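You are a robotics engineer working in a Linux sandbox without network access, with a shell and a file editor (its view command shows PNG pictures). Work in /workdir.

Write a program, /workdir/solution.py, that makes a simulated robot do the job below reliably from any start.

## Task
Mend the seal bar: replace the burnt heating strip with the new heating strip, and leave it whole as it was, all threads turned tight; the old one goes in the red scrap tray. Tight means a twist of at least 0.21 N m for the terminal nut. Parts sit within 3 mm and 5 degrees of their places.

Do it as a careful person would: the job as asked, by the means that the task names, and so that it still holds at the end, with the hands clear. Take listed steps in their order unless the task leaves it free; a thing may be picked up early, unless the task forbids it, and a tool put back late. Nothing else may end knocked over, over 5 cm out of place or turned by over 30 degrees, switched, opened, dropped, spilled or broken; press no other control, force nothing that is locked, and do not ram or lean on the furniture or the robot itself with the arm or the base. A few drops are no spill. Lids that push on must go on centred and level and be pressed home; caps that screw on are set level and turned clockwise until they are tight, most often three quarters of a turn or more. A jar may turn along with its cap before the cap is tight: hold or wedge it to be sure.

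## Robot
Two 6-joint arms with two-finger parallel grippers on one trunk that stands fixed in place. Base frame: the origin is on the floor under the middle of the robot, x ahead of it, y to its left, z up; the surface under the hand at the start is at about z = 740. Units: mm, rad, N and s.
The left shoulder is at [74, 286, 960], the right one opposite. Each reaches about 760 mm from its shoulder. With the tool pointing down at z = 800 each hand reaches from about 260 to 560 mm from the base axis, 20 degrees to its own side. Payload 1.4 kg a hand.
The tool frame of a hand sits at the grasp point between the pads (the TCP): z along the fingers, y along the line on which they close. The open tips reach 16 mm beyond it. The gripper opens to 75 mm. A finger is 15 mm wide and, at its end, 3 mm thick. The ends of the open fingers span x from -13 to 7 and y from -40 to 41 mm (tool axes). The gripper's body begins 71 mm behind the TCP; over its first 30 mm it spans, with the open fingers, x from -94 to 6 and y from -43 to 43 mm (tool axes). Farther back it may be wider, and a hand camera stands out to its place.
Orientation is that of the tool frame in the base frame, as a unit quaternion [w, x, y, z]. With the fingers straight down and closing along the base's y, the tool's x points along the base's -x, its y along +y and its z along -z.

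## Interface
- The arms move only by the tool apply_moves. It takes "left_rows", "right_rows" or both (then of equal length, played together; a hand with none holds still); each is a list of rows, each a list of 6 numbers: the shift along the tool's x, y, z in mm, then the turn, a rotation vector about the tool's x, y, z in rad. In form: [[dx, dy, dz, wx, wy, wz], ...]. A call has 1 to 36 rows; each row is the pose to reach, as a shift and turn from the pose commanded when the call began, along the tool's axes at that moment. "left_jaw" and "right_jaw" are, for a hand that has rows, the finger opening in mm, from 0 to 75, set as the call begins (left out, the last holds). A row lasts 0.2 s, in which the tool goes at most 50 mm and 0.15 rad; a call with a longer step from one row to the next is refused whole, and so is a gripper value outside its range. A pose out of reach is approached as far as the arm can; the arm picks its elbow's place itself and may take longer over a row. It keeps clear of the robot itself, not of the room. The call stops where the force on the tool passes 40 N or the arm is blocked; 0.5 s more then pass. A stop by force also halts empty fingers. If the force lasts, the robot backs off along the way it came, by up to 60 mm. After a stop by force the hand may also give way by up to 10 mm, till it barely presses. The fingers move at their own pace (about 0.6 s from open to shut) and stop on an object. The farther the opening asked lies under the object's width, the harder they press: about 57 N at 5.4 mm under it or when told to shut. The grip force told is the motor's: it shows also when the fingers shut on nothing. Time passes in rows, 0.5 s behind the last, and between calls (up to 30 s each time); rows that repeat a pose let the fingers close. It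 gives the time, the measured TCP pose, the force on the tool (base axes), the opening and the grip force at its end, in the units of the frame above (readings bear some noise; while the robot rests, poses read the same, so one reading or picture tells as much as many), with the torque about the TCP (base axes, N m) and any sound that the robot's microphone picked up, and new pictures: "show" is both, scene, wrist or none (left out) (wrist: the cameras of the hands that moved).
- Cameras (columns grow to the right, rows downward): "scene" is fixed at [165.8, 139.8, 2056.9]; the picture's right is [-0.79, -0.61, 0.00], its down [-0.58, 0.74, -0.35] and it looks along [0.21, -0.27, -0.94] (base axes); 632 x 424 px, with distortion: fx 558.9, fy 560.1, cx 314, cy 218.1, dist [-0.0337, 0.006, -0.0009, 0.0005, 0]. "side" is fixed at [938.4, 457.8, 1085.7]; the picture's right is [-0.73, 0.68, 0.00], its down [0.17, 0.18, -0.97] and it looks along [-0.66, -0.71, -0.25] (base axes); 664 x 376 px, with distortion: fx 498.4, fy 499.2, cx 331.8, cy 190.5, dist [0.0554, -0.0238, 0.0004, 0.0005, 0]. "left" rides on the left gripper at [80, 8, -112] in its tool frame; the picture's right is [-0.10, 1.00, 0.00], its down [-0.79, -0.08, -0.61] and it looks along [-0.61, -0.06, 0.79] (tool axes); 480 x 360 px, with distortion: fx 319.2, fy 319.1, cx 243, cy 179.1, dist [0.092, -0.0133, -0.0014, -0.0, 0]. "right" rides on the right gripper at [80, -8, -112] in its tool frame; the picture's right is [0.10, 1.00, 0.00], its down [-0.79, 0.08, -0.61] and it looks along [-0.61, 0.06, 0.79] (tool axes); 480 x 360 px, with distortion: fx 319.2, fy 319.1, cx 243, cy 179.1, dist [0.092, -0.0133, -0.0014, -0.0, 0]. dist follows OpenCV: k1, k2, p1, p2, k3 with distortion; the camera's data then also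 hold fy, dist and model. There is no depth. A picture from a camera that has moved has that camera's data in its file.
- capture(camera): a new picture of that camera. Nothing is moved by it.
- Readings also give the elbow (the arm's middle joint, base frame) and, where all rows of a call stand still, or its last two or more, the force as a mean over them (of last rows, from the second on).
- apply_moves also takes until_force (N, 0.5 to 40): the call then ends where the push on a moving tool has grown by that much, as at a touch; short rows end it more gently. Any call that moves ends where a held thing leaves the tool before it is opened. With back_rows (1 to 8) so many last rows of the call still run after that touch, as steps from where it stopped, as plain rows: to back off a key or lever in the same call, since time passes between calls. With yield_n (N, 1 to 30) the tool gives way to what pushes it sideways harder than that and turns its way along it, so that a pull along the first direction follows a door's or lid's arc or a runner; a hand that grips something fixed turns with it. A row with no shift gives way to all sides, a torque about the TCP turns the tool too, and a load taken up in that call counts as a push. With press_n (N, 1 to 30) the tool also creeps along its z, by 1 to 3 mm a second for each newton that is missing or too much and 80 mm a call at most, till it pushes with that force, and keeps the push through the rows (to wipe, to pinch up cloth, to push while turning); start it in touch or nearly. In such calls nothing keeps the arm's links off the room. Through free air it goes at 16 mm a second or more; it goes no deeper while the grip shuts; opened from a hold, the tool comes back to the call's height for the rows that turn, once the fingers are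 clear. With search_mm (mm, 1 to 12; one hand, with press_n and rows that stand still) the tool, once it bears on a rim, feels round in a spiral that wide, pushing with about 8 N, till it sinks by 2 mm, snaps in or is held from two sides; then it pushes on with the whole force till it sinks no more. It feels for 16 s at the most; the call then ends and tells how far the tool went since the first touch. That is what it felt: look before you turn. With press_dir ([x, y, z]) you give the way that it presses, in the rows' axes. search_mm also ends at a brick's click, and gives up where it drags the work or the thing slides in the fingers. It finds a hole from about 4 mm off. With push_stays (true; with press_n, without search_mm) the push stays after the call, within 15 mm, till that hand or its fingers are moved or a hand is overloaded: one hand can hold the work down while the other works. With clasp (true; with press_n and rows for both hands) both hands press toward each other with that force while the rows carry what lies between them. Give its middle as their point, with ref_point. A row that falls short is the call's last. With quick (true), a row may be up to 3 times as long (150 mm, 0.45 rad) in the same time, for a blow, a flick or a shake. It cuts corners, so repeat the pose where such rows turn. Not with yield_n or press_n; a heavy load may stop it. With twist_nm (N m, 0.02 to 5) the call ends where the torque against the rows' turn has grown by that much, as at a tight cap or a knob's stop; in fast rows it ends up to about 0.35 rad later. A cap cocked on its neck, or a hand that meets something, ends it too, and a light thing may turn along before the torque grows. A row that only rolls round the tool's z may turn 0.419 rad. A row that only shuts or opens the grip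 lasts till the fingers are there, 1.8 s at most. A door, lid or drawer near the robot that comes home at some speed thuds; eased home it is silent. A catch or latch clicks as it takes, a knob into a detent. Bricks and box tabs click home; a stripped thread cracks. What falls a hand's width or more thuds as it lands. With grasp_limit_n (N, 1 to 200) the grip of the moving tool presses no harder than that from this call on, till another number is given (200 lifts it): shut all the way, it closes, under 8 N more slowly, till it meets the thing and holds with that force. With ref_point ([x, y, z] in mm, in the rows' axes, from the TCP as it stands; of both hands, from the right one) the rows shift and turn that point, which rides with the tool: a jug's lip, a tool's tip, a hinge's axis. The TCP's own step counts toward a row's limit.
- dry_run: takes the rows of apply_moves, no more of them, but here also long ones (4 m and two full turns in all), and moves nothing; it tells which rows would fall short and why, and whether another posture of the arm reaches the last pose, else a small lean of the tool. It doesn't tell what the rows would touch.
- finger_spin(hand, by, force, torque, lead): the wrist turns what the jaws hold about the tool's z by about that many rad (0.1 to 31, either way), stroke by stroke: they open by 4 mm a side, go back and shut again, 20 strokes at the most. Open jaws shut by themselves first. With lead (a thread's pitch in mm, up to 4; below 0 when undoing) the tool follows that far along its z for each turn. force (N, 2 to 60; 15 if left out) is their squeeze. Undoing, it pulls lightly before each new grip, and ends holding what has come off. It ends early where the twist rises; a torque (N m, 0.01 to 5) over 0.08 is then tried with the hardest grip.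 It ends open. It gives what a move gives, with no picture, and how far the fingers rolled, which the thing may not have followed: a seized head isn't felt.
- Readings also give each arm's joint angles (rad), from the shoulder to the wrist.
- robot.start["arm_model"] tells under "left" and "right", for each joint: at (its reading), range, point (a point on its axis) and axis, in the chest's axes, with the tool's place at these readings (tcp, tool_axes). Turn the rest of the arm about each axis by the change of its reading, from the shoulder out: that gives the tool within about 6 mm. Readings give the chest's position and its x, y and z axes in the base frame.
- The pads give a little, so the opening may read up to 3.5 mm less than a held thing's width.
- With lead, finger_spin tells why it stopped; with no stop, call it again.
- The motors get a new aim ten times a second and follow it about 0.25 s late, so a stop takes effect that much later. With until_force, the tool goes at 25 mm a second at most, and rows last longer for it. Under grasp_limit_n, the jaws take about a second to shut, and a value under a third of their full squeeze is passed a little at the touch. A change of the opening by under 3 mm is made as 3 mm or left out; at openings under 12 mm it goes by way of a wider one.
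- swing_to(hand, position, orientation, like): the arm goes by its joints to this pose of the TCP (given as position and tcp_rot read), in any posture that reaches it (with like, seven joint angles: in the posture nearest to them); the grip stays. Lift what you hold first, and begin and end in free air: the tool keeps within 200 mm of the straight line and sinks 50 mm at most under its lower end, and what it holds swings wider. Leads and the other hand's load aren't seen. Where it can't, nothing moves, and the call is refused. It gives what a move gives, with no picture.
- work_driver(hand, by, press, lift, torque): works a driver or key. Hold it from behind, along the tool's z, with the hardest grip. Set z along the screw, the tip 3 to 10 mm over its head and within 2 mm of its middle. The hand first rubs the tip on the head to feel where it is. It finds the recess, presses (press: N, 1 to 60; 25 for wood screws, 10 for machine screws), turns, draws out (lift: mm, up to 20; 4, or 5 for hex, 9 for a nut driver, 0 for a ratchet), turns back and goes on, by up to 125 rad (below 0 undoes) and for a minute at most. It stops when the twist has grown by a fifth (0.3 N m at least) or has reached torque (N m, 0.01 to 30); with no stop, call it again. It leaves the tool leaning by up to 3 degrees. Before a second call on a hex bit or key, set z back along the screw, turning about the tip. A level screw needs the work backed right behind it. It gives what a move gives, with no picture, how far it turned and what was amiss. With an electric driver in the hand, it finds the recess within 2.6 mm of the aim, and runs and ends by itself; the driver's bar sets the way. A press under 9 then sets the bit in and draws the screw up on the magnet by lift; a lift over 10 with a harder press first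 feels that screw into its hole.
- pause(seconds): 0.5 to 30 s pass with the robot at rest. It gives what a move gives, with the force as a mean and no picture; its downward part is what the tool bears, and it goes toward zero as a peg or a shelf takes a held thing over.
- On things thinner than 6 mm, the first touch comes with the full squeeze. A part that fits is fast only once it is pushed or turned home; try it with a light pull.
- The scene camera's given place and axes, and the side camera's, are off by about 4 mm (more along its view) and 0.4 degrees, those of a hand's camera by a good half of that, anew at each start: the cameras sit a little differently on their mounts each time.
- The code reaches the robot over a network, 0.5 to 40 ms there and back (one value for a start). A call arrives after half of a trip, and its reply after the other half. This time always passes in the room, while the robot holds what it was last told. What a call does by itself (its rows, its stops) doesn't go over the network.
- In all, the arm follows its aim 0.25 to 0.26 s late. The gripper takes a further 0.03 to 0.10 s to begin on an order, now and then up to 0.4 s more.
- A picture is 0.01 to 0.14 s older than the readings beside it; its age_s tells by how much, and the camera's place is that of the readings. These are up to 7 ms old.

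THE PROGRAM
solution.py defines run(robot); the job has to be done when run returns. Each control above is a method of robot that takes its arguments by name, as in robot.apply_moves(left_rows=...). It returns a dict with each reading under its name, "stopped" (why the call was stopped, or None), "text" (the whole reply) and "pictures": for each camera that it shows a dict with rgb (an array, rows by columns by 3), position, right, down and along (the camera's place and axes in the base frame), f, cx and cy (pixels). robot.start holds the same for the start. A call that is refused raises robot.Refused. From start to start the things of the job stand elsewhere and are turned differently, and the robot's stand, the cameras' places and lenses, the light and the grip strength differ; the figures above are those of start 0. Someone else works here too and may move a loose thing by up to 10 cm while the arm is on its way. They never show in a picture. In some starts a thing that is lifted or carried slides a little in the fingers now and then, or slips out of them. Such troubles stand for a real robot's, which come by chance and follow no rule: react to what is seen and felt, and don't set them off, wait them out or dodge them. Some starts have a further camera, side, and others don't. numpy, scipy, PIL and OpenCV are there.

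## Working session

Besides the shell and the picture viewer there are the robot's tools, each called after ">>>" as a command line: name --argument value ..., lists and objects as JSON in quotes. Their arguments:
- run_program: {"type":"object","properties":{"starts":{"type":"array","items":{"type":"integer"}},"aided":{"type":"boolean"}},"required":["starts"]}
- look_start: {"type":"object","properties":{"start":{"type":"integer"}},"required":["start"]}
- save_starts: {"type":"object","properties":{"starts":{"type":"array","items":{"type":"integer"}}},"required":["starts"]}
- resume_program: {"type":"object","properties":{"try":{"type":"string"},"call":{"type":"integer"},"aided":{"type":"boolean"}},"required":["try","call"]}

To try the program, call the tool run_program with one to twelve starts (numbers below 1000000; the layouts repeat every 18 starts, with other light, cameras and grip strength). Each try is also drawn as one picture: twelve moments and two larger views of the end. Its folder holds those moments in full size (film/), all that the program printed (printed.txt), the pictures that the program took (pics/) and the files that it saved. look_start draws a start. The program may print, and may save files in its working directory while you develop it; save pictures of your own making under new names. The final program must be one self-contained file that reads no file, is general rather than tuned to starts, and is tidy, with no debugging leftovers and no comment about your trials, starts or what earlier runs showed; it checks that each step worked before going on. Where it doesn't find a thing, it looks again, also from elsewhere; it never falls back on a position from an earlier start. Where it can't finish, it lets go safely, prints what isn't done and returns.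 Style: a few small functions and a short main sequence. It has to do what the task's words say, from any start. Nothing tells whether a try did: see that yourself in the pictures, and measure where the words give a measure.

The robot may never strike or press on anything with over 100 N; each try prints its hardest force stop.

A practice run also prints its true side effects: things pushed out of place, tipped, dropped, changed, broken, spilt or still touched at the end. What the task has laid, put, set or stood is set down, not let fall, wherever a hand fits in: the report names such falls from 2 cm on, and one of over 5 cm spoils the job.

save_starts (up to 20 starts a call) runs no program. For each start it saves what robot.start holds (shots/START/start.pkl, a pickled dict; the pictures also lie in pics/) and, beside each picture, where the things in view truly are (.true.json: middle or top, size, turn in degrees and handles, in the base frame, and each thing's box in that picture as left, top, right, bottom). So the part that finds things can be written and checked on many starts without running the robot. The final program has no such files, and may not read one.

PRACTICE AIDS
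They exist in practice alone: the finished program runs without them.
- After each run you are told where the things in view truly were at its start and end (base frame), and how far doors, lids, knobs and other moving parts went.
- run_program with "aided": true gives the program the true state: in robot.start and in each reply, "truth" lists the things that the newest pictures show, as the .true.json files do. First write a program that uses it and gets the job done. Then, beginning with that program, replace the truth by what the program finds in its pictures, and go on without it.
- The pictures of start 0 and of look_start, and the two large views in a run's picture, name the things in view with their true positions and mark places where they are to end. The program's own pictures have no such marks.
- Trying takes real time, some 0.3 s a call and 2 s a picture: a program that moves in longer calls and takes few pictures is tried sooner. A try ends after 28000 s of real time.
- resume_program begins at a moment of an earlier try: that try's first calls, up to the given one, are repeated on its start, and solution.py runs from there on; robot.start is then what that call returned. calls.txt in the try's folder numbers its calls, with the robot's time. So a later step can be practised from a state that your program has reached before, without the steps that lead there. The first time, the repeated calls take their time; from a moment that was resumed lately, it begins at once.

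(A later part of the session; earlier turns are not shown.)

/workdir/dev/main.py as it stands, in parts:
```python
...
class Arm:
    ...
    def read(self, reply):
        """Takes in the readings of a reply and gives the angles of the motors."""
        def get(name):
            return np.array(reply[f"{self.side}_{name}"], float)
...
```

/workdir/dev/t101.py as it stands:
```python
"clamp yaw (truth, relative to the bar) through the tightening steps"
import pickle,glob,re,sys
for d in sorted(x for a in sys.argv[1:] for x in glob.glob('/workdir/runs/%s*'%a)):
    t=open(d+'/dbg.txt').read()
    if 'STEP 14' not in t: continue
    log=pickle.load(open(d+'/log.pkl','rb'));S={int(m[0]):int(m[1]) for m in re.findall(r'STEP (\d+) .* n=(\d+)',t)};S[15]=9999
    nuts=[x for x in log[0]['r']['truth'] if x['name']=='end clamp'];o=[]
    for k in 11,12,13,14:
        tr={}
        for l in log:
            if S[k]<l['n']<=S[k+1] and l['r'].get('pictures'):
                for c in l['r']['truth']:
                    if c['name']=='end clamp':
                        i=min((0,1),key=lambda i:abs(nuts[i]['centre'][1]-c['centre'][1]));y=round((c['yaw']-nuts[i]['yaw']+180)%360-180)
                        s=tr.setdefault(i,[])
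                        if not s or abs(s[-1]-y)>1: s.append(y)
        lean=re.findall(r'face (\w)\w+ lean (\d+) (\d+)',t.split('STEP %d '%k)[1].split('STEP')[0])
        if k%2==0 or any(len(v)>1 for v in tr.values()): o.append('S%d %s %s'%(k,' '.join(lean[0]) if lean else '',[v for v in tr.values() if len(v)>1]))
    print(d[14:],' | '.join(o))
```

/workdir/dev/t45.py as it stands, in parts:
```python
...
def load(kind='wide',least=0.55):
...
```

```bash
cd /workdir && python dev/t101.py 066 074 && ls runs/074_start4005 | grep ck_ && awk '/^STEP 10/,/^DONE/' runs/074_start4005/dbg.txt | cut -c1-260 | head -150
```

```text
066_start3000 S12 r 12 19 [[0, 2]] | S13  [[2, 4]] | S14 l 22 19 [[4, 0]]
066_start3001 S12 r 38 17 [] | S14 r 0 19 []
066_start3002 S12 l 38 18 [] | S14 r 0 19 []
066_start3003 S12 r 45 15 [[0, 21]] | S14 r 0 19 [[21, -1]]
066_start3004 S11  [[0, -2]] | S12 r 12 19 [] | S14 r 0 19 []
066_start3005 S12 r 22 19 [] | S14 r 0 19 []
066_start3006 S12 r 38 19 [[1, -18]] | S14 r 0 19 [[-18, 9, 1]]
066_start3007 S12 l 45 19 [] | S14 r 0 19 []
066_start3011 S12 r 0 19 [[0, -2, 0], [0, -34, 2]] | S14 l 0 19 []
066_start3012 S12 r 45 10 [] | S13  [[0, 2]] | S14 r 0 19 []
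066_start3015 S11  [[0, -17]] | S12 r 12 19 [[-17, 1]] | S14 r 0 19 []
066_start3016 S12 r 0 19 [[0, -3]] | S14 l 0 19 [[-4, 0]]
074_start3996 S12 r 38 19 [] | S14 r 0 19 []
074_start3997 S12 l 45 19 [] | S14 r 0 19 []
074_start3998 S12 r 22 19 [] | S13  [[-1, 2]] | S14 r 0 19 []
074_start3999 S12 r 22 19 [] | S14 r 0 19 []
074_start4001 S12 r 0 19 [[0, -2]] | S13  [[-1, 1]] | S14 l 12 19 []
074_start4002 S12 r 45 11 [] | S14 r 0 19 []
074_start4005 S12 r 12 19 [[0, 12]] | S14 r 0 19 [[11, -2]]
074_start4006 S11  [[0, -2]] | S12 r 0 19 [] | S14 l 0 19 []
074_start4007 S12 l 45 19 [[0, -2]] | S14 r 0 19 []
074_start4008 S12 r 12 19 [] | S14 l 12 19 []
074_start4009 S12 r 38 17 [] | S14 r 0 19 []
074_start4011 S12 r 45 15 [] | S14 r 0 19 []
ck_139.pkl
ck_156.pkl
ck_173.pkl
ck_190.pkl
ck_210.pkl
ck_235.pkl
ck_263.pkl
ck_283.pkl
ck_304.pkl
ck_325.pkl
ck_373.pkl
ck_394.pkl
ck_486.pkl
ck_75.pkl
ck_9.pkl
STEP 10 put a clamp back n=283 t=0
  plan 0.6s cost 2.0 right lean 0 grip [ 0.8  0.  16.7] to [ 245. -322.  780.] 45
  plan 0.7s cost 2.0 right lean 0 grip [ 0.8  0.  16.7] to [ 245. -322.  780.] 45
    move 285 r (-1.3 -0.7 -0.5|-0.4 0.2 -0.2) F [-4.1  4.8 -0.6] M 0.01 jaw 42.2
  look 286  | end clamp 0.64 -0.5 -0.1 0.0 0.1°
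  look 288  | end clamp 0.68 1.3 -0.0 0.0 0.3°
    move 289 r (1.4 -0.8 1.4|0.1 -0.1 0.1) F [0.  0.4 2.4] M 0.01 jaw 42.2
    move 290 r  F [ 1.9 -1.9  4.9] M -0.03 jaw 25.5
    move 291 r (0.8 0.8 -1.7|0.1 -0.1 -0.2) F [ 1.3 -0.9 -1.2] M 0.01 jaw 25.5
  look 292  | load 0.81(-0.3 0.1 0.2|0.1 -0.1 -0.1)
  look 294  | jig 0.73/0.74/0.78 arm(-0.2 -1.0 -0.0|-0.1 0.0 -0.3) | seal bar 0.68 -0.6 0.1 0.0 0.3° | load 0.72(-0.3 0.1 0.1|0.0 0.0 -0.1) at [-158.    -0.1   94.7]
  look 296  | jig 0.69/0.72/0.75 arm(-0.0 0.0 -0.1|0.0 0.0 0.0) | seal bar 0.61 -0.3 -0.1 0.0 0.2° | load 0.73(-0.5 0.1 0.2|0.0 0.0 -0.0) at [-157.7   -0.2   71.7]
    at [ 1.2  6.6 -1.3] 
    at [ 0.3 -0.6 -7.7] 
    at [ 0.9  0.8 -7.9] 
    move 300 r (2.0 0.4 3.7|0.1 -0.3 -0.1) F [-0.5  2.6 10.5] M 0.00 jaw 25.5
  held 301  | load 0.58/0.58(-0.3 0.0 0.0|0.0 0.0 -0.0)
    at [-0.1 -1.3  0.3] 
  look 304  | jig 0.70/0.71/0.70 arm(-0.0 -0.1 -0.1|0.0 0.0 -0.1) | seal bar 0.55 -0.6 0.2 -0.0 0.3° | end clamp 0.71 0.1 0.1 0.0 0.0°
  truth [('new heati', [368.0, -206.0, 778.0], -135.0, 0), ('non-stick', [368.0, -206.0, 775.0], -135.0, 0), ('end clamp', [475.0, -99.0, 787.0], -135.0, 0), ('end clamp', [262.0, -314.0, 787.0], 45.0, 0), ('terminal ', [339.0, -397.0, 748.0], 164.0, 0), ('ter
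STEP 11 put a nut back n=304 t=0
  plan 2.0s cost 0.7 right lean 22 grip [-4.4  0.  16.6] to [467.2 -97.5 794. ] 45
  plan 2.3s cost 0.7 right lean 22 grip [-4.4  0.  16.6] to [467.2 -97.5 794. ] 45
  look 307  | terminal  0.65 -0.3 -1.1 0.0 -0.0°
  look 309  | terminal  0.52 1.1 -0.5 0.0 -0.1°
    move 310 r (-0.3 -0.7 1.5|-0.4 -0.0 0.1) F [-3.2 -0.1  5.4] M 0.00 jaw 42.2
    move 311 r  F [-0.6 -0.1  4.4] M 0.02 jaw 26.6
    move 312 r (-1.1 0.4 -1.3|0.2 0.4 -0.3) F [-0.1 -0.7 -1.8] M 0.00 jaw 26.2
  look 313  | load 0.68(-0.1 0.1 0.2|-0.1 0.2 0.0)
  look 315  | jig 0.53/0.65/0.67 arm(-0.6 1.1 0.3|-0.0 -0.1 0.1) | seal bar 0.65 -0.3 -0.2 -0.0 0.1° | load 0.69(-0.1 0.1 0.0|0.0 0.1 -0.0) at [156.2   4.1  94.8]
  look 317  | jig 0.62/0.63/0.74 arm(0.3 -0.7 0.1|-0.0 -0.0 -0.1) | seal bar 0.57 0.1 0.0 -0.0 0.1° | load 0.56/0.56(-0.2 0.1 0.2|0.0 0.2 0.0) at [155.7   0.1  70.9]
    at [-1.6  7.9 -1. ] 
    at [ 0.6  0.1 -5.2] 
    move 320 r (-0.0 0.1 3.0|-0.0 0.2 -0.0) F [-3.1 -1.1  4.5] M -0.02 jaw 26.2
  held 321  | load 0.62/0.62(0.0 -0.0 0.1|-0.1 0.2 0.0)
    at [0.4 0.  5.5] 
  look 322  | jig 0.60/0.61/0.75 arm(0.2 0.0 0.7|0.0 -0.1 -0.0) | seal bar 0.56 0.3 0.0 0.0 0.0° | load 0.66(0.0 0.0 0.1|-0.0 0.1 0.0) at [158.4   0.2  59.2]
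    at [0.4 0.2 6.2] 
  look 325  | jig 0.64/0.70/0.78 arm(-0.1 -0.7 -0.6|-0.1 0.1 -0.1) | terminal  0.73 -0.2 0.1 0.1 0.0°
  truth [('new heati', [368.0, -206.0, 778.0], -135.0, 0), ('non-stick', [368.0, -206.0, 775.0], -135.0, 0), ('end clamp', [475.0, -99.0, 787.0], -135.0, 0), ('end clamp', [262.0, -314.0, 787.0], 45.0, 0), ('terminal ', [480.0, -94.0, 808.0], -118.0, 0), ('ter
STEP 12 tighten it n=325 t=0
  look 327  | jig 0.56/0.63/0.68 arm(-1.6 1.3 -0.3|0.2 -0.0 -0.2) | seal bar 0.56 0.0 0.0 0.0 -0.1° | terminal  0.71 -0.2 0.4 -2.4 -0.0°
  look 329  | jig 0.54/0.57/0.72 arm(0.2 -1.0 -0.5|-0.1 0.1 -0.1) | seal bar 0.50 -0.2 0.2 0.0 -0.1° | terminal  0.70 0.4 -0.2 1.4 0.0°
  look 331  | jig 0.46/0.53/0.72 arm(0.0 -0.8 0.2|0.0 0.1 -0.3) | seal bar 0.49 -0.6 -0.0 0.0 -0.0° | terminal  0.75 0.4 -0.6 1.4 0.0°
  look 333  | jig 0.42/0.43/0.69 arm(0.3 -0.3 -0.0|0.0 -0.0 -0.0) | seal bar 0.53 -0.8 0.2 0.0 -0.1° | terminal  0.77 0.1 -0.3 0.5 -0.0°
    move 334 r (-0.6 0.9 -0.1|0.0 0.1 0.2) F [0.3 0.2 1.3] M -0.03 jaw 44.1
  face right lean 12 19
    move 335 r (0.4 -0.3 2.9|-0.1 0.0 0.4) F [-2.4 -0.4  2.9] M 0.06 jaw 27.0
    move 336 r (0.7 0.8 0.1|-0.1 -0.1 0.0) F [-0.1 -1.  -0.3] M -0.04 jaw 39.9
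    move 337 r (0.7 -0.2 0.7|-0.1 -0.1 0.3) F [-5.4 -1.3 -0.2] M 0.08 jaw 26.2
    move 338 r (-0.1 1.0 -0.2|0.2 0.1 0.1) F [-3.3 -1.4  0.6] M -0.04 jaw 40.3
    move 339 r (1.0 -0.1 2.0|-0.1 0.0 0.1) F [1.2 1.3 1.5] M 0.12 jaw 26.6
    move 340 r (-0.5 0.6 -0.3|0.0 0.3 0.0) F [-4.7 -2.4  1. ] M -0.04 jaw 39.5
    move 341 r (0.3 -0.4 1.6|-0.2 0.2 0.2) F [-3.2 -1.8 -0.2] M 0.04 jaw 26.6
    move 342 r (0.2 0.8 -0.2|0.1 0.1 -0.1) F [-6.1 -3.2 -0.4] M -0.03 jaw 39.5
    move 343 r (0.3 -0.2 1.6|-0.0 -0.0 0.4) F [-2.8  0.3  0.3] M 0.07 jaw 26.2
    move 344 r (0.3 0.1 -1.0|-0.1 -0.1 0.1) F [-0.1 -0.4  0.8] M 0.00 jaw 40.3
    move 345 r (0.1 -0.5 0.5|-0.1 0.0 0.3) F [-7.2 -3.5  0.8] M 0.04 jaw 27.0
    move 346 r (-0.1 0.5 -0.6|0.0 0.1 0.1) F [-5.5 -3.4  0. ] M -0.06 jaw 39.9
    move 347 r (0.2 0.0 1.5|0.1 -0.1 0.2) F [ 1.5  1.5 -0.6] M -0.01 jaw 26.2
    move 348 r (0.6 0.1 -0.0|-0.2 -0.1 -0.2) F [-3.9 -1.6 -0.1] M -0.04 jaw 40.3
    move 349 r (0.6 0.2 -1.3|0.0 0.1 0.2) F [-2.7 -0.3 -0.2] M 0.01 jaw 27.0
    move 350 r (0.7 1.0 0.3|0.1 0.0 0.1) F [-5.6 -2.1  0.2] M -0.05 jaw 39.9
    move 351 r (0.4 0.2 -0.9|-0.0 0.2 0.3) F [-4.  -1.5  1.1] M 0.05 jaw 26.2
    move 352 r (-0.1 0.1 -1.0|-0.1 -0.1 0.2) F [-2.9 -1.1  0.6] M -0.05 jaw 40.3
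    move 353 r (0.5 0.3 -2.0|-0.0 0.2 -0.2) F [-4.3 -3.4 -0.6] M 0.04 jaw 26.6
    move 354 r (-0.8 0.4 -0.9|0.0 0.3 -0.2) F [-4.  -2.4 -0.5] M -0.03 jaw 39.5
    move 355 r (-0.1 0.5 -2.1|0.1 0.3 0.3) F [-6.6 -3.1  0. ] M 0.07 jaw 26.6
    move 356 r (0.1 0.8 0.4|0.1 0.1 -0.1) F [-5.8 -2.9  1.2] M -0.03 jaw 39.5
    move 357 r (0.2 0.0 -0.9|0.1 -0.1 0.4) F [-2.3 -1.5 -0.5] M 0.07 jaw 26.2
    move 358 r (1.7 1.0 0.1|0.1 -0.3 0.4) F [3.6 1.3 0. ] M -0.06 jaw 40.3
    move 359 r (0.7 -0.3 -1.9|-0.1 0.0 0.2) F [-4.2 -0.6 -0.3] M 0.04 jaw 27.0
    move 360 r (-0.4 0.7 0.2|0.1 0.2 0.0) F [-5.7 -1.4 -0.4] M -0.04 jaw 39.9
    move 361 r (0.2 -0.2 -1.5|-0.0 -0.0 0.3) F [-2.4 -1.8  0. ] M 0.08 jaw 26.2
    move 362 r (0.2 -0.4 0.1|-0.2 -0.1 -0.2) F [-3.7 -2.9  0.2] M -0.05 jaw 40.3
    move 363 r (-0.2 0.1 -1.1|0.1 0.0 0.3) F [-2.9  0.1  0.8] M 0.05 jaw 27.0
    move 364 r (2.0 1.2 0.0|0.2 -0.4 0.2) F [ 1.4 -0.4  0. ] M -0.04 jaw 39.9
  !! 365 stopped in row 19 (right hand): the torque grew by the amount asked []
    move 365 r (-0.9 -0.3 -0.9|0.0 0.1 29.6) F [-0.5 -0.2 -0.2] M -0.06 jaw 26.2
  look 373  | jig 0.54/0.56/0.74 arm(-0.2 0.2 -1.4|0.0 0.0 -0.3) | seal bar 0.70 0.2 -0.6 -0.0 0.1° | terminal  0.71 -0.0 1.0 -2.6 -0.0° | end clamp 0.65 0.1 -0.2 0.0 -1.6°
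  truth [('new heati', [369.0, -206.0, 778.0], -135.0, 0), ('non-stick', [369.0, -206.0, 775.0], -135.0, 0), ('end clamp', [476.0, -100.0, 787.0], -135.0, 0), ('end clamp', [261.0, -312.0, 787.0], 57.0, 0), ('terminal ', [480.0, -95.0, 802.0], -132.0, 0), ('te
STEP 13 put a nut back n=373 t=0
  plan 0.3s cost 2.1 right lean 0 grip [-1.2  0.  17.2] to [ 245.3 -322.5  794. ] -45
  plan 0.3s cost 2.1 right lean 0 grip [-1.2  0.  17.2] to [ 245.3 -322.5  794. ] -45
    move 375 r (1.0 -1.7 1.2|-0.6 -0.2 -0.4) F [-3.6  2.8  0.3] M -0.02 jaw 44.1
  look 376  | terminal  0.68 -0.2 0.6 0.0 -0.1°
  look 378  | terminal  0.58 0.4 0.1 0.0 -0.6°
    move 379 r (-1.3 1.3 1.0|0.7 0.5 0.3) F [-0.4 -0.1  4.7] M 0.06 jaw 44.1
    move 380 r  F [ 0.4 -1.4  2.3] M 0.02 jaw 26.6
    move 381 r (1.0 0.6 -1.2|0.3 -0.0 -0.1) F [-0.4  0.7 -2.1] M 0.03 jaw 26.6
  look 382  | load 0.55/0.54(-0.7 0.1 -0.1|-0.0 -0.2 -0.0)
  look 384  | jig 0.58/0.58/0.82 arm(-0.2 -1.0 0.2|0.0 0.1 -0.0) | seal bar 0.68 0.2 -0.4 -0.0 0.0° | load 0.67(-0.8 0.2 -0.1|0.1 -0.1 -0.0) at [-158.6   -0.4   94.8]
  look 386  | jig 0.56/0.60/0.80 arm(0.2 -0.3 0.1|-0.0 -0.1 -0.1) | seal bar 0.68 -0.1 -0.6 -0.0 0.0° | load 0.70(-0.7 0.1 -0.2|0.1 -0.1 -0.0) at [-157.8    0.2   73.1]
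    at [ 1.9  8.  -0.8] 
    at [ 0.6 -0.4 -5. ] 
    move 389 r (-0.5 0.2 3.2|0.0 0.0 0.0) F [-2.6 -1.6  5.7] M 0.03 jaw 26.6
  held 390  | load 0.72(-0.6 0.1 -0.2|0.1 -0.1 -0.0)
    at [ 0.1 -0.3  5.7] 
  look 391  | jig 0.53/0.53/0.79 arm(-0.1 0.1 -0.2|-0.0 0.0 -0.1) | seal bar 0.67 -0.3 -0.8 0.0 0.1° | load 0.71(-0.6 0.0 -0.2|0.0 -0.1 -0.0) at [-158.     0.2   58.7]
    at [-0.2 -0.   5.6] 
  look 394  | jig 0.53/0.56/0.78 arm(0.0 0.1 0.3|0.0 -0.2 -0.0) | seal bar 0.68 -0.1 -0.9 0.0 0.1° | terminal  0.77 -0.4 0.2 -0.6 -0.0°
  truth [('new heati', [369.0, -206.0, 778.0], -135.0, 0), ('non-stick', [369.0, -206.0, 775.0], -135.0, 0), ('end clamp', [476.0, -100.0, 787.0], -135.0, 0), ('end clamp', [261.0, -313.0, 787.0], 56.0, 0), ('terminal ', [480.0, -95.0, 802.0], -132.0, 0), ('te
STEP 14 tighten it n=394 t=0
  look 396  | jig 0.56/0.56/0.81 arm(0.4 0.2 0.2|0.0 -0.1 0.1) | seal bar 0.82 0.6 -0.6 0.0 -0.1° | terminal  0.74 -0.4 -0.1 0.4 -0.0°
  look 398  | jig 0.56/0.61/0.80 arm(-0.1 -0.2 -0.0|0.0 -0.0 -0.1) | seal bar 0.61 -0.1 -1.0 0.0 -0.1° | terminal  0.75 0.3 0.2 0.2 0.0°
  look 400  | jig 0.55/0.67/0.77 arm(-0.0 -0.8 -0.0|-0.2 -0.0 -0.1) | seal bar 0.38 | terminal  0.66 0.1 -0.2 0.1 0.0°
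  look 402  | jig 0.55/0.63/0.72 arm(-0.5 0.5 -0.2|0.0 0.1 0.2) | seal bar 0.51 0.1 -0.9 -0.0 0.0° | terminal  0.70 -0.3 0.3 -0.1 0.0°
    move 403 r (-0.5 -0.3 0.1|0.1 0.3 -0.2) F [1.  0.2 0.5] M 0.01 jaw 44.5
  face right lean 0 19
    move 404 r (0.2 0.4 2.6|0.3 -0.1 0.5) F [ 1.7 -1.4  1.1] M 0.08 jaw 27.0
    move 405 r (1.3 0.6 0.1|0.2 -0.2 0.5) F [ 3.1  0.3 -1.4] M -0.05 jaw 39.9
    move 406 r (0.3 -0.9 2.8|-0.1 -0.1 0.2) F [-0.3  0.4  1. ] M 0.05 jaw 26.2
    move 407 r (0.8 1.1 -0.4|0.4 0.0 0.4) F [-0.2  0.3  0.1] M -0.03 jaw 40.3
    move 408 r (0.2 -0.6 2.2|-0.1 -0.2 0.4) F [ 0.7 -0.1  1.9] M 0.06 jaw 27.0
    move 409 r (0.4 0.7 -0.2|0.2 -0.2 0.3) F [0.2 0.7 0.1] M -0.02 jaw 39.9
    move 410 r (0.6 -1.0 2.5|-0.1 0.1 0.7) F [ 0.  -2.1  2.6] M 0.10 jaw 26.2
    move 411 r (0.3 0.4 -0.2|-0.0 -0.0 -0.3) F [ 3.  -0.5 -0.6] M -0.04 jaw 40.3
    move 412 r (0.5 -1.0 2.5|0.1 -0.1 0.7) F [ 2.3 -1.5  1.5] M 0.06 jaw 26.6
    move 413 r (0.5 0.7 -0.4|0.1 -0.1 0.0) F [-0.7 -0.3 -0.5] M -0.05 jaw 39.5
    move 414 r (0.6 -1.2 2.6|-0.0 -0.1 0.5) F [ 1.7 -0.8  3.7] M 0.07 jaw 26.6
    move 415 r (0.3 0.6 -0.3|0.1 -0.1 0.0) F [0.3 1.  0. ] M -0.08 jaw 39.5
    move 416 r (0.9 -1.2 2.2|-0.2 -0.3 0.6) F [-0.2 -1.8  4.3] M 0.07 jaw 26.2
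    move 417 r (-0.0 0.6 -0.6|0.1 -0.1 0.1) F [ 1.3 -0.1 -1.2] M -0.03 jaw 40.3
    move 418 r (-0.0 -0.5 -1.1|0.1 0.0 0.5) F [ 2.8 -0.6 -0.1] M 0.10 jaw 27.0
    move 419 r (-0.1 0.5 -0.4|0.1 -0.2 -0.1) F [ 1.8 -0.6  0. ] M -0.02 jaw 39.9
    move 420 r (0.0 -0.6 -0.6|-0.1 0.1 0.3) F [ 0.4 -0.6 -0.2] M 0.08 jaw 26.2
    move 421 r (0.2 0.8 -0.5|0.3 -0.0 0.3) F [-0.5  0.9 -0.2] M -0.05 jaw 40.3
    move 422 r (0.4 -0.8 -0.6|0.1 0.0 0.4) F [ 1.3 -1.3 -1. ] M 0.09 jaw 27.0
    move 423 r (0.9 0.6 -0.5|0.2 -0.2 0.3) F [ 3.8  0.2 -1.6] M -0.05 jaw 39.9
    move 424 r (0.1 -0.8 -1.1|0.0 -0.1 0.4) F [ 2.1 -0.7 -0.3] M 0.06 jaw 26.2
    move 425 r (-0.4 0.2 0.1|-0.0 -0.0 -0.1) F [ 1.1 -0.3 -0.4] M -0.05 jaw 40.3
    move 426 r (0.1 -0.4 -0.2|0.1 -0.2 0.5) F [ 1.3 -0.3 -0.9] M 0.05 jaw 26.6
    move 427 r (0.4 0.5 -0.0|0.1 -0.2 0.0) F [ 2.8  0.  -0.6] M -0.03 jaw 39.5
    move 428 r (0.6 -0.7 -0.4|-0.1 0.2 0.5) F [ 1.7 -0.4 -0.1] M 0.04 jaw 26.6
    move 429 r (0.5 0.5 -0.1|0.1 -0.2 -0.1) F [ 2.4 -0.3 -0.5] M -0.08 jaw 39.5
    move 430 r (0.3 -0.5 -0.3|-0.0 0.0 0.5) F [ 2.6 -0.6  0.3] M 0.05 jaw 26.6
    move 431 r (1.0 0.4 0.2|0.0 -0.1 -0.0) F [ 0.5 -0.4  0. ] M -0.06 jaw 40.7
    move 432 r (0.5 -0.6 -0.2|0.1 -0.1 0.4) F [ 2.1 -0.6  0.4] M 0.06 jaw 27.0
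    move 433 r (0.4 1.1 0.4|0.3 -0.1 0.1) F [ 2.1  0.3 -0.5] M -0.06 jaw 39.9
  !! 434 stopped in row 19 (right hand): the torque grew by the amount asked []
    move 434 r (0.1 -0.3 0.1|0.0 -0.1 27.6) F [0.1 1.1 0. ] M -0.07 jaw 26.2
  look 442  | jig 0.53/0.58/0.64 arm(-0.1 -0.2 0.2|0.0 0.0 -0.1) | seal bar 0.70 0.1 -0.7 -0.0 -0.1° | terminal  0.78 -0.2 0.0 0.1 -0.0° | end clamp 0.51 -0.0 0.0 0.0 0.1°
  MISHAP 442 the clamp has turned under the nut tighten<persist
    move 443 r  F [ 1.2  0.4 -0.9] M 0.02 jaw 55.1
  look 446  | jig 0.62/0.66/0.77 arm(0.2 -0.4 -0.0|-0.0 -0.0 -0.0) | seal bar 0.40 | terminal  0.72 -0.2 -0.1 0.9 0.0°
  look 448  | jig 0.61/0.61/0.77 arm(0.1 0.5 0.1|0.1 0.0 0.1) | seal bar 0.61 -0.2 -0.6 0.0 -0.2° | terminal  0.75 0.2 -0.1 -0.2 0.0°
  look 450  | jig 0.67/0.68/0.82 arm(-0.0 0.4 -0.1|0.0 0.1 0.2) | seal bar 0.86 0.2 -0.3 0.0 -0.3° | terminal  0.76 -0.1 0.1 -0.0 0.0°
  look 452  | jig 0.63/0.58/0.85 arm(-0.1 0.2 0.0|0.0 0.0 0.0) | seal bar 0.83 0.2 -0.3 0.0 -0.3° | terminal  0.78 0.1 -0.0 -0.6 -0.0°
    move 453 r (0.1 0.2 0.1|0.0 0.2 -0.0) F [0.1 0.1 0.9] M 0.02 jaw 44.1
  face right lean 0 19
```

```bash
cd /workdir && cat > dev/t102.py <<'E'
import pickle,sys
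log=pickle.load(open('/workdir/runs/%s/log.pkl'%sys.argv[1],'rb'));a,b=map(int,sys.argv[2:4])
for l in log:
    if a<=l['n']<=b:
        tr=l['r'].get('truth')
        if tr is not None: print(l['n'],l['call'],list(l['r'].get('pictures') or []),[(t['name'][:9],t.get('centre'),t.get('yaw')) for t in tr if t['name'][:3] in('end','ter','sea','non')])
E
python dev/t102.py 074_start4005 324 376 | cut -c1-330; cat runs/074_start4005/calls.txt | sed -n 320,335p | cut -c1-200
```

```text
324 apply_moves [] [('non-stick', [368.0, -206.0, 775.0], -135.0), ('end clamp', [475.0, -99.0, 787.0], -135.0), ('end clamp', [262.0, -314.0, 787.0], 45.0), ('terminal ', [480.0, -94.0, 808.0], -118.0), ('terminal ', [311.0, -486.0, 748.0], 65.0), ('seal bar', [368.0, -206.0, 775.0], -135.0)]
325 capture ['right'] [('non-stick', [368.0, -206.0, 775.0], -135.0), ('end clamp', [475.0, -99.0, 787.0], -135.0), ('end clamp', [262.0, -314.0, 787.0], 45.0), ('terminal ', [480.0, -94.0, 808.0], -118.0), ('terminal ', [311.0, -486.0, 748.0], 65.0), ('seal bar', [368.0, -206.0, 775.0], -135.0)]
326 apply_moves [] [('non-stick', [368.0, -206.0, 775.0], -135.0), ('end clamp', [475.0, -99.0, 787.0], -135.0), ('end clamp', [262.0, -314.0, 787.0], 45.0), ('terminal ', [480.0, -94.0, 808.0], -118.0), ('terminal ', [311.0, -486.0, 748.0], 65.0), ('seal bar', [368.0, -206.0, 775.0], -135.0)]
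327 capture ['right'] [('non-stick', [368.0, -206.0, 775.0], -135.0), ('end clamp', [475.0, -99.0, 787.0], -135.0), ('end clamp', [262.0, -314.0, 787.0], 45.0), ('terminal ', [480.0, -94.0, 808.0], -118.0), ('terminal ', [311.0, -486.0, 748.0], 65.0), ('seal bar', [368.0, -206.0, 775.0], -135.0)]
328 apply_moves [] [('non-stick', [368.0, -206.0, 775.0], -135.0), ('end clamp', [475.0, -99.0, 787.0], -135.0), ('end clamp', [262.0, -314.0, 787.0], 45.0), ('terminal ', [480.0, -94.0, 808.0], -118.0), ('terminal ', [311.0, -486.0, 748.0], 65.0), ('seal bar', [368.0, -206.0, 775.0], -135.0)]
329 capture ['right'] [('non-stick', [368.0, -206.0, 775.0], -135.0), ('end clamp', [475.0, -99.0, 787.0], -135.0), ('end clamp', [262.0, -314.0, 787.0], 45.0), ('terminal ', [480.0, -94.0, 808.0], -118.0), ('terminal ', [311.0, -486.0, 748.0], 65.0), ('seal bar', [368.0, -206.0, 775.0], -135.0)]
330 apply_moves [] [('non-stick', [368.0, -206.0, 775.0], -135.0), ('end clamp', [475.0, -99.0, 787.0], -135.0), ('end clamp', [262.0, -314.0, 787.0], 45.0), ('terminal ', [480.0, -94.0, 808.0], -118.0), ('terminal ', [311.0, -486.0, 748.0], 65.0), ('seal bar', [368.0, -206.0, 775.0], -135.0)]
331 capture ['right'] [('non-stick', [368.0, -206.0, 775.0], -135.0), ('end clamp', [475.0, -99.0, 787.0], -135.0), ('end clamp', [262.0, -314.0, 787.0], 45.0), ('terminal ', [480.0, -94.0, 808.0], -118.0), ('terminal ', [311.0, -486.0, 748.0], 65.0), ('seal bar', [368.0, -206.0, 775.0], -135.0)]
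332 apply_moves [] [('non-stick', [368.0, -206.0, 775.0], -135.0), ('end clamp', [475.0, -99.0, 787.0], -135.0), ('end clamp', [262.0, -314.0, 787.0], 45.0), ('terminal ', [480.0, -94.0, 808.0], -118.0), ('terminal ', [311.0, -486.0, 748.0], 65.0), ('seal bar', [368.0, -206.0, 775.0], -135.0)]
333 capture ['right'] [('non-stick', [368.0, -206.0, 775.0], -135.0), ('end clamp', [475.0, -99.0, 787.0], -135.0), ('end clamp', [262.0, -314.0, 787.0], 45.0), ('terminal ', [480.0, -94.0, 808.0], -118.0), ('terminal ', [311.0, -486.0, 748.0], 65.0), ('seal bar', [368.0, -206.0, 775.0], -135.0)]
334 apply_moves [] [('non-stick', [368.0, -206.0, 775.0], -135.0), ('end clamp', [475.0, -99.0, 787.0], -135.0), ('end clamp', [262.0, -314.0, 787.0], 45.0), ('terminal ', [480.0, -94.0, 808.0], -118.0), ('terminal ', [311.0, -486.0, 748.0], 65.0), ('seal bar', [368.0, -206.0, 775.0], -135.0)]
335 apply_moves [] [('non-stick', [368.0, -206.0, 775.0], -135.0), ('end clamp', [475.0, -99.0, 787.0], -135.0), ('end clamp', [262.0, -314.0, 787.0], 45.0), ('terminal ', [480.0, -94.0, 808.0], 105.0), ('terminal ', [311.0, -486.0, 748.0], 65.0), ('seal bar', [368.0, -206.0, 775.0], -135.0)]
336 apply_moves [] [('non-stick', [368.0, -206.0, 775.0], -135.0), ('end clamp', [475.0, -99.0, 787.0], -135.0), ('end clamp', [262.0, -314.0, 787.0], 45.0), ('terminal ', [480.0, -94.0, 808.0], 105.0), ('terminal ', [311.0, -486.0, 748.0], 65.0), ('seal bar', [368.0, -206.0, 775.0], -135.0)]
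337 apply_moves [] [('non-stick', [368.0, -206.0, 775.0], -135.0), ('end clamp', [475.0, -99.0, 787.0], -135.0), ('end clamp', [262.0, -313.0, 787.0], 45.0), ('terminal ', [480.0, -95.0, 807.0], -31.0), ('terminal ', [311.0, -486.0, 748.0], 65.0), ('seal bar', [368.0, -206.0, 775.0], -135.0)]
338 apply_moves [] [('non-stick', [368.0, -206.0, 775.0], -135.0), ('end clamp', [475.0, -99.0, 787.0], -135.0), ('end clamp', [262.0, -313.0, 787.0], 45.0), ('terminal ', [480.0, -94.0, 807.0], -31.0), ('terminal ', [311.0, -486.0, 748.0], 65.0), ('seal bar', [368.0, -206.0, 775.0], -135.0)]
339 apply_moves [] [('non-stick', [368.0, -206.0, 775.0], -135.0), ('end clamp', [475.0, -100.0, 787.0], -135.0), ('end clamp', [262.0, -314.0, 787.0], 45.0), ('terminal ', [480.0, -95.0, 807.0], -169.0), ('terminal ', [311.0, -486.0, 748.0], 65.0), ('seal bar', [368.0, -206.0, 775.0], -135.0)]
340 apply_moves [] [('non-stick', [368.0, -206.0, 775.0], -135.0), ('end clamp', [475.0, -100.0, 787.0], -135.0), ('end clamp', [262.0, -314.0, 787.0], 45.0), ('terminal ', [480.0, -95.0, 807.0], -169.0), ('terminal ', [311.0, -486.0, 748.0], 65.0), ('seal bar', [368.0, -206.0, 775.0], -135.0)]
341 apply_moves [] [('non-stick', [368.0, -206.0, 775.0], -135.0), ('end clamp', [475.0, -100.0, 787.0], -135.0), ('end clamp', [262.0, -314.0, 787.0], 45.0), ('terminal ', [480.0, -95.0, 806.0], 55.0), ('terminal ', [311.0, -486.0, 748.0], 65.0), ('seal bar', [368.0, -206.0, 775.0], -135.0)]
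342 apply_moves [] [('non-stick', [368.0, -206.0, 775.0], -135.0), ('end clamp', [475.0, -100.0, 787.0], -135.0), ('end clamp', [262.0, -314.0, 787.0], 45.0), ('terminal ', [480.0, -95.0, 806.0], 55.0), ('terminal ', [311.0, -486.0, 748.0], 65.0), ('seal bar', [368.0, -206.0, 775.0], -135.0)]
343 apply_moves [] [('non-stick', [368.0, -206.0, 775.0], -135.0), ('end clamp', [475.0, -100.0, 787.0], -135.0), ('end clamp', [262.0, -314.0, 787.0], 45.0), ('terminal ', [480.0, -95.0, 806.0], -83.0), ('terminal ', [311.0, -486.0, 748.0], 65.0), ('seal bar', [368.0, -206.0, 775.0], -135.0)]
344 apply_moves [] [('non-stick', [368.0, -206.0, 775.0], -135.0), ('end clamp', [475.0, -100.0, 787.0], -135.0), ('end clamp', [262.0, -314.0, 787.0], 45.0), ('terminal ', [480.0, -95.0, 806.0], -83.0), ('terminal ', [311.0, -486.0, 748.0], 65.0), ('seal bar', [368.0, -206.0, 775.0], -135.0)]
345 apply_moves [] [('non-stick', [368.0, -206.0, 775.0], -135.0), ('end clamp', [475.0, -99.0, 787.0], -135.0), ('end clamp', [262.0, -314.0, 787.0], 45.0), ('terminal ', [480.0, -95.0, 806.0], 141.0), ('terminal ', [311.0, -486.0, 748.0], 65.0), ('seal bar', [368.0, -206.0, 775.0], -135.0)]
346 apply_moves [] [('non-stick', [368.0, -206.0, 775.0], -135.0), ('end clamp', [475.0, -99.0, 787.0], -135.0), ('end clamp', [262.0, -314.0, 787.0], 45.0), ('terminal ', [480.0, -95.0, 806.0], 141.0), ('terminal ', [311.0, -486.0, 748.0], 65.0), ('seal bar', [368.0, -206.0, 775.0], -135.0)]
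347 apply_moves [] [('non-stick', [369.0, -205.0, 775.0], -135.0), ('end clamp', [475.0, -100.0, 787.0], -135.0), ('end clamp', [261.0, -312.0, 787.0], 57.0), ('terminal ', [480.0, -95.0, 805.0], 4.0), ('terminal ', [311.0, -486.0, 748.0], 65.0), ('seal bar', [368.0, -206.0, 775.0], -135.0)]
348 apply_moves [] [('non-stick', [369.0, -205.0, 775.0], -135.0), ('end clamp', [475.0, -100.0, 787.0], -135.0), ('end clamp', [261.0, -312.0, 787.0], 57.0), ('terminal ', [480.0, -95.0, 805.0], 4.0), ('terminal ', [311.0, -486.0, 748.0], 65.0), ('seal bar', [368.0, -206.0, 775.0], -135.0)]
349 apply_moves [] [('non-stick', [369.0, -205.0, 775.0], -135.0), ('end clamp', [476.0, -100.0, 787.0], -135.0), ('end clamp', [261.0, -312.0, 787.0], 57.0), ('terminal ', [481.0, -95.0, 805.0], -134.0), ('terminal ', [311.0, -486.0, 748.0], 65.0), ('seal bar', [369.0, -206.0, 775.0], -135.0)]
350 apply_moves [] [('non-stick', [369.0, -205.0, 775.0], -135.0), ('end clamp', [476.0, -100.0, 787.0], -135.0), ('end clamp', [261.0, -312.0, 787.0], 57.0), ('terminal ', [480.0, -95.0, 805.0], -134.0), ('terminal ', [311.0, -486.0, 748.0], 65.0), ('seal bar', [369.0, -206.0, 775.0], -135.0)]
351 apply_moves [] [('non-stick', [369.0, -205.0, 775.0], -135.0), ('end clamp', [476.0, -100.0, 787.0], -135.0), ('end clamp', [261.0, -312.0, 787.0], 57.0), ('terminal ', [481.0, -95.0, 805.0], 90.0), ('terminal ', [311.0, -486.0, 748.0], 65.0), ('seal bar', [369.0, -206.0, 775.0], -135.0)]
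352 apply_moves [] [('non-stick', [369.0, -205.0, 775.0], -135.0), ('end clamp', [476.0, -100.0, 787.0], -135.0), ('end clamp', [261.0, -312.0, 787.0], 57.0), ('terminal ', [480.0, -95.0, 804.0], 90.0), ('terminal ', [311.0, -486.0, 748.0], 65.0), ('seal bar', [369.0, -206.0, 775.0], -135.0)]
353 apply_moves [] [('non-stick', [369.0, -206.0, 775.0], -135.0), ('end clamp', [476.0, -100.0, 787.0], -135.0), ('end clamp', [261.0, -312.0, 787.0], 57.0), ('terminal ', [481.0, -95.0, 804.0], -48.0), ('terminal ', [311.0, -486.0, 748.0], 65.0), ('seal bar', [369.0, -206.0, 775.0], -135.0)]
354 apply_moves [] [('non-stick', [369.0, -206.0, 775.0], -135.0), ('end clamp', [476.0, -100.0, 787.0], -135.0), ('end clamp', [261.0, -312.0, 787.0], 57.0), ('terminal ', [480.0, -95.0, 804.0], -48.0), ('terminal ', [311.0, -486.0, 748.0], 65.0), ('seal bar', [368.0, -206.0, 775.0], -135.0)]
355 apply_moves [] [('non-stick', [369.0, -206.0, 775.0], -135.0), ('end clamp', [475.0, -100.0, 787.0], -135.0), ('end clamp', [261.0, -312.0, 787.0], 57.0), ('terminal ', [480.0, -95.0, 804.0], 176.0), ('terminal ', [311.0, -486.0, 748.0], 65.0), ('seal bar', [368.0, -206.0, 775.0], -135.0)]
356 apply_moves [] [('non-stick', [369.0, -206.0, 775.0], -135.0), ('end clamp', [475.0, -100.0, 787.0], -135.0), ('end clamp', [261.0, -312.0, 787.0], 57.0), ('terminal ', [480.0, -95.0, 804.0], 176.0), ('terminal ', [311.0, -486.0, 748.0], 65.0), ('seal bar', [368.0, -206.0, 775.0], -135.0)]
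357 apply_moves [] [('non-stick', [369.0, -206.0, 775.0], -135.0), ('end clamp', [476.0, -100.0, 787.0], -135.0), ('end clamp', [261.0, -312.0, 787.0], 57.0), ('terminal ', [480.0, -95.0, 803.0], 38.0), ('terminal ', [311.0, -486.0, 748.0], 65.0), ('seal bar', [368.0, -206.0, 775.0], -135.0)]
358 apply_moves [] [('non-stick', [369.0, -206.0, 775.0], -135.0), ('end clamp', [476.0, -100.0, 787.0], -135.0), ('end clamp', [261.0, -312.0, 787.0], 57.0), ('terminal ', [480.0, -95.0, 803.0], 38.0), ('terminal ', [311.0, -486.0, 748.0], 65.0), ('seal bar', [368.0, -206.0, 775.0], -135.0)]
359 apply_moves [] [('non-stick', [369.0, -206.0, 775.0], -135.0), ('end clamp', [476.0, -100.0, 787.0], -135.0), ('end clamp', [261.0, -312.0, 787.0], 57.0), ('terminal ', [480.0, -95.0, 803.0], -99.0), ('terminal ', [311.0, -486.0, 748.0], 65.0), ('seal bar', [368.0, -206.0, 775.0], -135.0)]
360 apply_moves [] [('non-stick', [369.0, -206.0, 775.0], -135.0), ('end clamp', [476.0, -100.0, 787.0], -135.0), ('end clamp', [261.0, -312.0, 787.0], 57.0), ('terminal ', [480.0, -95.0, 803.0], -99.0), ('terminal ', [311.0, -486.0, 748.0], 65.0), ('seal bar', [368.0, -206.0, 775.0], -135.0)]
361 apply_moves [] [('non-stick', [369.0, -206.0, 775.0], -135.0), ('end clamp', [476.0, -100.0, 787.0], -135.0), ('end clamp', [261.0, -312.0, 787.0], 57.0), ('terminal ', [480.0, -95.0, 803.0], 124.0), ('terminal ', [311.0, -486.0, 748.0], 65.0), ('seal bar', [368.0, -206.0, 775.0], -135.0)]
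362 apply_moves [] [('non-stick', [369.0, -206.0, 775.0], -135.0), ('end clamp', [476.0, -100.0, 787.0], -135.0), ('end clamp', [261.0, -312.0, 787.0], 57.0), ('terminal ', [480.0, -95.0, 803.0], 124.0), ('terminal ', [311.0, -486.0, 748.0], 65.0), ('seal bar', [368.0, -206.0, 775.0], -135.0)]
363 apply_moves [] [('non-stick', [369.0, -206.0, 775.0], -135.0), ('end clamp', [476.0, -100.0, 787.0], -135.0), ('end clamp', [261.0, -312.0, 787.0], 57.0), ('terminal ', [480.0, -95.0, 802.0], -13.0), ('terminal ', [311.0, -486.0, 748.0], 65.0), ('seal bar', [369.0, -206.0, 775.0], -135.0)]
364 apply_moves [] [('non-stick', [369.0, -206.0, 775.0], -135.0), ('end clamp', [476.0, -100.0, 787.0], -135.0), ('end clamp', [261.0, -312.0, 787.0], 57.0), ('terminal ', [480.0, -95.0, 802.0], -13.0), ('terminal ', [311.0, -486.0, 748.0], 65.0), ('seal bar', [368.0, -206.0, 775.0], -135.0)]
365 apply_moves [] [('non-stick', [369.0, -206.0, 775.0], -135.0), ('end clamp', [476.0, -100.0, 787.0], -135.0), ('end clamp', [261.0, -312.0, 787.0], 57.0), ('terminal ', [480.0, -95.0, 802.0], -120.0), ('terminal ', [311.0, -486.0, 748.0], 65.0), ('seal bar', [368.0, -206.0, 775.0], -135.0)]
366 apply_moves [] [('non-stick', [369.0, -206.0, 775.0], -135.0), ('end clamp', [476.0, -100.0, 787.0], -135.0), ('end clamp', [261.0, -312.0, 787.0], 57.0), ('terminal ', [480.0, -95.0, 802.0], -122.0), ('terminal ', [311.0, -486.0, 748.0], 65.0), ('seal bar', [368.0, -206.0, 775.0], -135.0)]
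367 apply_moves [] [('non-stick', [369.0, -206.0, 775.0], -135.0), ('end clamp', [476.0, -100.0, 787.0], -135.0), ('end clamp', [261.0, -312.0, 787.0], 57.0), ('terminal ', [480.0, -95.0, 802.0], -125.0), ('terminal ', [311.0, -486.0, 748.0], 65.0), ('seal bar', [368.0, -206.0, 775.0], -135.0)]
368 apply_moves [] [('non-stick', [369.0, -206.0, 775.0], -135.0), ('end clamp', [476.0, -100.0, 787.0], -135.0), ('end clamp', [261.0, -312.0, 787.0], 57.0), ('terminal ', [480.0, -95.0, 802.0], -127.0), ('terminal ', [311.0, -486.0, 748.0], 65.0), ('seal bar', [368.0, -206.0, 775.0], -135.0)]
369 apply_moves [] [('non-stick', [369.0, -206.0, 775.0], -135.0), ('end clamp', [476.0, -100.0, 787.0], -135.0), ('end clamp', [261.0, -312.0, 787.0], 57.0), ('terminal ', [480.0, -95.0, 802.0], -130.0), ('terminal ', [311.0, -486.0, 748.0], 65.0), ('seal bar', [368.0, -206.0, 775.0], -135.0)]
370 apply_moves [] [('non-stick', [369.0, -206.0, 775.0], -135.0), ('end clamp', [476.0, -100.0, 787.0], -135.0), ('end clamp', [261.0, -312.0, 787.0], 57.0), ('terminal ', [480.0, -95.0, 802.0], -132.0), ('terminal ', [311.0, -486.0, 748.0], 65.0), ('seal bar', [368.0, -206.0, 775.0], -135.0)]
371 apply_moves [] [('non-stick', [369.0, -206.0, 775.0], -135.0), ('end clamp', [476.0, -100.0, 787.0], -135.0), ('end clamp', [261.0, -312.0, 787.0], 57.0), ('terminal ', [480.0, -95.0, 802.0], -132.0), ('terminal ', [311.0, -486.0, 748.0], 65.0), ('seal bar', [368.0, -206.0, 775.0], -135.0)]
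372 apply_moves [] [('non-stick', [369.0, -206.0, 775.0], -135.0), ('end clamp', [476.0, -100.0, 787.0], -135.0), ('end clamp', [261.0, -312.0, 787.0], 57.0), ('terminal ', [480.0, -95.0, 802.0], -132.0), ('terminal ', [311.0, -486.0, 748.0], 65.0), ('seal bar', [368.0, -206.0, 775.0], -135.0)]
373 capture ['right'] [('non-stick', [369.0, -206.0, 775.0], -135.0), ('end clamp', [476.0, -100.0, 787.0], -135.0), ('end clamp', [261.0, -312.0, 787.0], 57.0), ('terminal ', [480.0, -95.0, 802.0], -132.0), ('terminal ', [311.0, -486.0, 748.0], 65.0), ('seal bar', [368.0, -206.0, 775.0], -135.0)]
374 apply_moves [] [('non-stick', [369.0, -206.0, 775.0], -135.0), ('end clamp', [476.0, -100.0, 787.0], -135.0), ('end clamp', [261.0, -312.0, 787.0], 57.0), ('terminal ', [480.0, -95.0, 802.0], -132.0), ('terminal ', [311.0, -486.0, 748.0], 65.0), ('seal bar', [368.0, -206.0, 775.0], -135.0)]
375 apply_moves [] [('non-stick', [369.0, -206.0, 775.0], -135.0), ('end clamp', [476.0, -100.0, 787.0], -135.0), ('end clamp', [261.0, -312.0, 787.0], 57.0), ('terminal ', [480.0, -95.0, 802.0], -132.0), ('terminal ', [311.0, -486.0, 748.0], 65.0), ('seal bar', [368.0, -206.0, 775.0], -135.0)]
376 capture ['right'] [('non-stick', [369.0, -206.0, 775.0], -135.0), ('end clamp', [476.0, -100.0, 787.0], -135.0), ('end clamp', [261.0, -312.0, 787.0], 57.0), ('terminal ', [480.0, -95.0, 802.0], -132.0), ('terminal ', [311.0, -486.0, 748.0], 65.0), ('seal bar', [368.0, -206.0, 775.0], -135.0)]
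320 775.0 s apply_moves
321 775.0 s capture
322 775.2 s capture
323 776.9 s apply_moves
324 778.8 s apply_moves
325 778.8 s capture
326 784.5 s apply_moves
327 784.5 s capture
328 788.3 s apply_moves
329 788.3 s capture
330 792.2 s apply_moves
331 792.2 s capture
332 794.2 s apply_moves
333 794.2 s capture
334 796.2 s apply_moves
335 801.8 s apply_moves
```

```bash
cd /workdir && cat > dev/t103.py <<'E'
"calls in which a mounted clamp turns"
import pickle,glob,re,sys,numpy as np
for d in sorted(x for a in sys.argv[1:] for x in glob.glob('/workdir/runs/%s*'%a)):
    try: t=open(d+'/dbg.txt').read();log=pickle.load(open(d+'/log.pkl','rb'))
    except Exception: continue
    S={int(m[1]):int(m[0]) for m in re.findall(r'STEP (\d+) .* n=(\d+)',t)}
    prev=None
    for l in log:
        tr=l['r'].get('truth')
        if not tr: continue
        cl=[c for c in tr if c['name']=='end clamp'];st=S[max([k for k in S if k<l['n']] or [min(S)])]
        if prev and st>=9:
            for c in cl:
                for p in prev[0]:
                    dy=(c['yaw']-p['yaw']+180)%360-180
                    if np.linalg.norm(np.subtract(c['centre'],p['centre']))<12 and c['centre'][2]<790 and 785<p['centre'][2]<790 and abs(dy)>=4:
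                        kw=l['kw'];s='left' if 'left_rows' in kw else 'right';P=np.array(l['r'][s+'_position'])
                        cov=[np.subtract(a['centre'],b['centre']) for a in tr for b in prev[1] if a['name'][:3]==b['name'][:3]=='non']
                        nut=[(a['centre'][2]) for a in tr if a['name'][:3]=='ter' and np.linalg.norm(a['centre']-P)<60]
                        print(d[14:],'S',st,l['n'],'dyaw %.0f'%dy,'dist %.0f'%np.linalg.norm(P-c['centre']),'jaw',kw.get(s+'_jaw'),'rows',len(kw.get(s+'_rows',[])),'nut',nut,'cov',cov and cov[0],[ (k,v) for k,v in l['r'].items() if 'sound' in k or 'heard' in k])
        prev=cl,tr
E
python dev/t103.py 074 066 054 053 05 06 | sort -u | cut -c1-200
```

```text
052_start425 S 14 529 dyaw 4 dist 9 jaw 0.0 rows 2 nut [802.0] cov [0. 0. 0.] []
052_start428 S 12 356 dyaw -16 dist 318 jaw 0.0 rows 19 nut [804.0] cov [0. 1. 0.] []
052_start428 S 14 471 dyaw 18 dist 24 jaw 0.0 rows 4 nut [802.0] cov [0. 0. 0.] []
052_start429 S 10 306 dyaw 11 dist 307 jaw None rows 6 nut [] cov [-1. -1.  0.] []
052_start429 S 12 417 dyaw -11 dist 19 jaw 0.0 rows 3 nut [802.0] cov [0. 0. 0.] []
053_start504 S 12 354 dyaw -4 dist 312 jaw 0.0 rows 19 nut [806.0] cov [0. 1. 0.] []
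053_start504 S 14 473 dyaw 6 dist 11 jaw 0.0 rows 2 nut [802.0] cov [-1.  0.  0.] []
053_start509 S 12 400 dyaw 14 dist 32 jaw 0.0 rows 20 nut [807.0] cov [0. 1. 0.] []
053_start509 S 12 412 dyaw -12 dist 315 jaw 0.0 rows 20 nut [805.0] cov [ 0. -1.  0.] []
053_start509 S 12 456 dyaw -12 dist 11 jaw 0.0 rows 3 nut [802.0] cov [-2.  0.  0.] []
053_start509 S 14 568 dyaw 13 dist 17 jaw 0.0 rows 3 nut [803.0] cov [1. 0. 1.] []
053_start512 S 11 391 dyaw 4 dist 31 jaw None rows 7 nut [808.0] cov [1. 0. 0.] []
053_start512 S 12 474 dyaw -5 dist 20 jaw 0.0 rows 2 nut [802.0] cov [0. 0. 0.] []
054_start552 S 14 481 dyaw -5 dist 10 jaw 0.0 rows 2 nut [802.0] cov [0. 0. 0.] []
061_start578 S 11 363 dyaw -11 dist 36 jaw None rows 7 nut [808.0] cov [-2. -1.  0.] []
061_start578 S 12 381 dyaw -13 dist 309 jaw 0.0 rows 19 nut [808.0] cov [1. 1. 0.] []
061_start578 S 12 438 dyaw 11 dist 15 jaw 0.0 rows 3 nut [802.0] cov [0. 1. 0.] []
061_start578 S 14 557 dyaw 16 dist 17 jaw 0.0 rows 3 nut [802.0] cov [ 1. -1.  0.] []
061_start582 S 12 464 dyaw 18 dist 310 jaw 0.0 rows 10 nut [806.0] cov [1. 0. 0.] []
061_start582 S 14 661 dyaw -18 dist 13 jaw 0.0 rows 4 nut [802.0] cov [0. 0. 1.] []Traceback (most recent call last):
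  File "/workdir/dev/t103.py", line 11, in <module>
    cl=[c for c in tr if c['name']=='end clamp'];st=S[max([k for k in S if k<l['n']] or [min(S)])]
                                                                                         ~~~^^^
ValueError: min() iterable argument is empty
```

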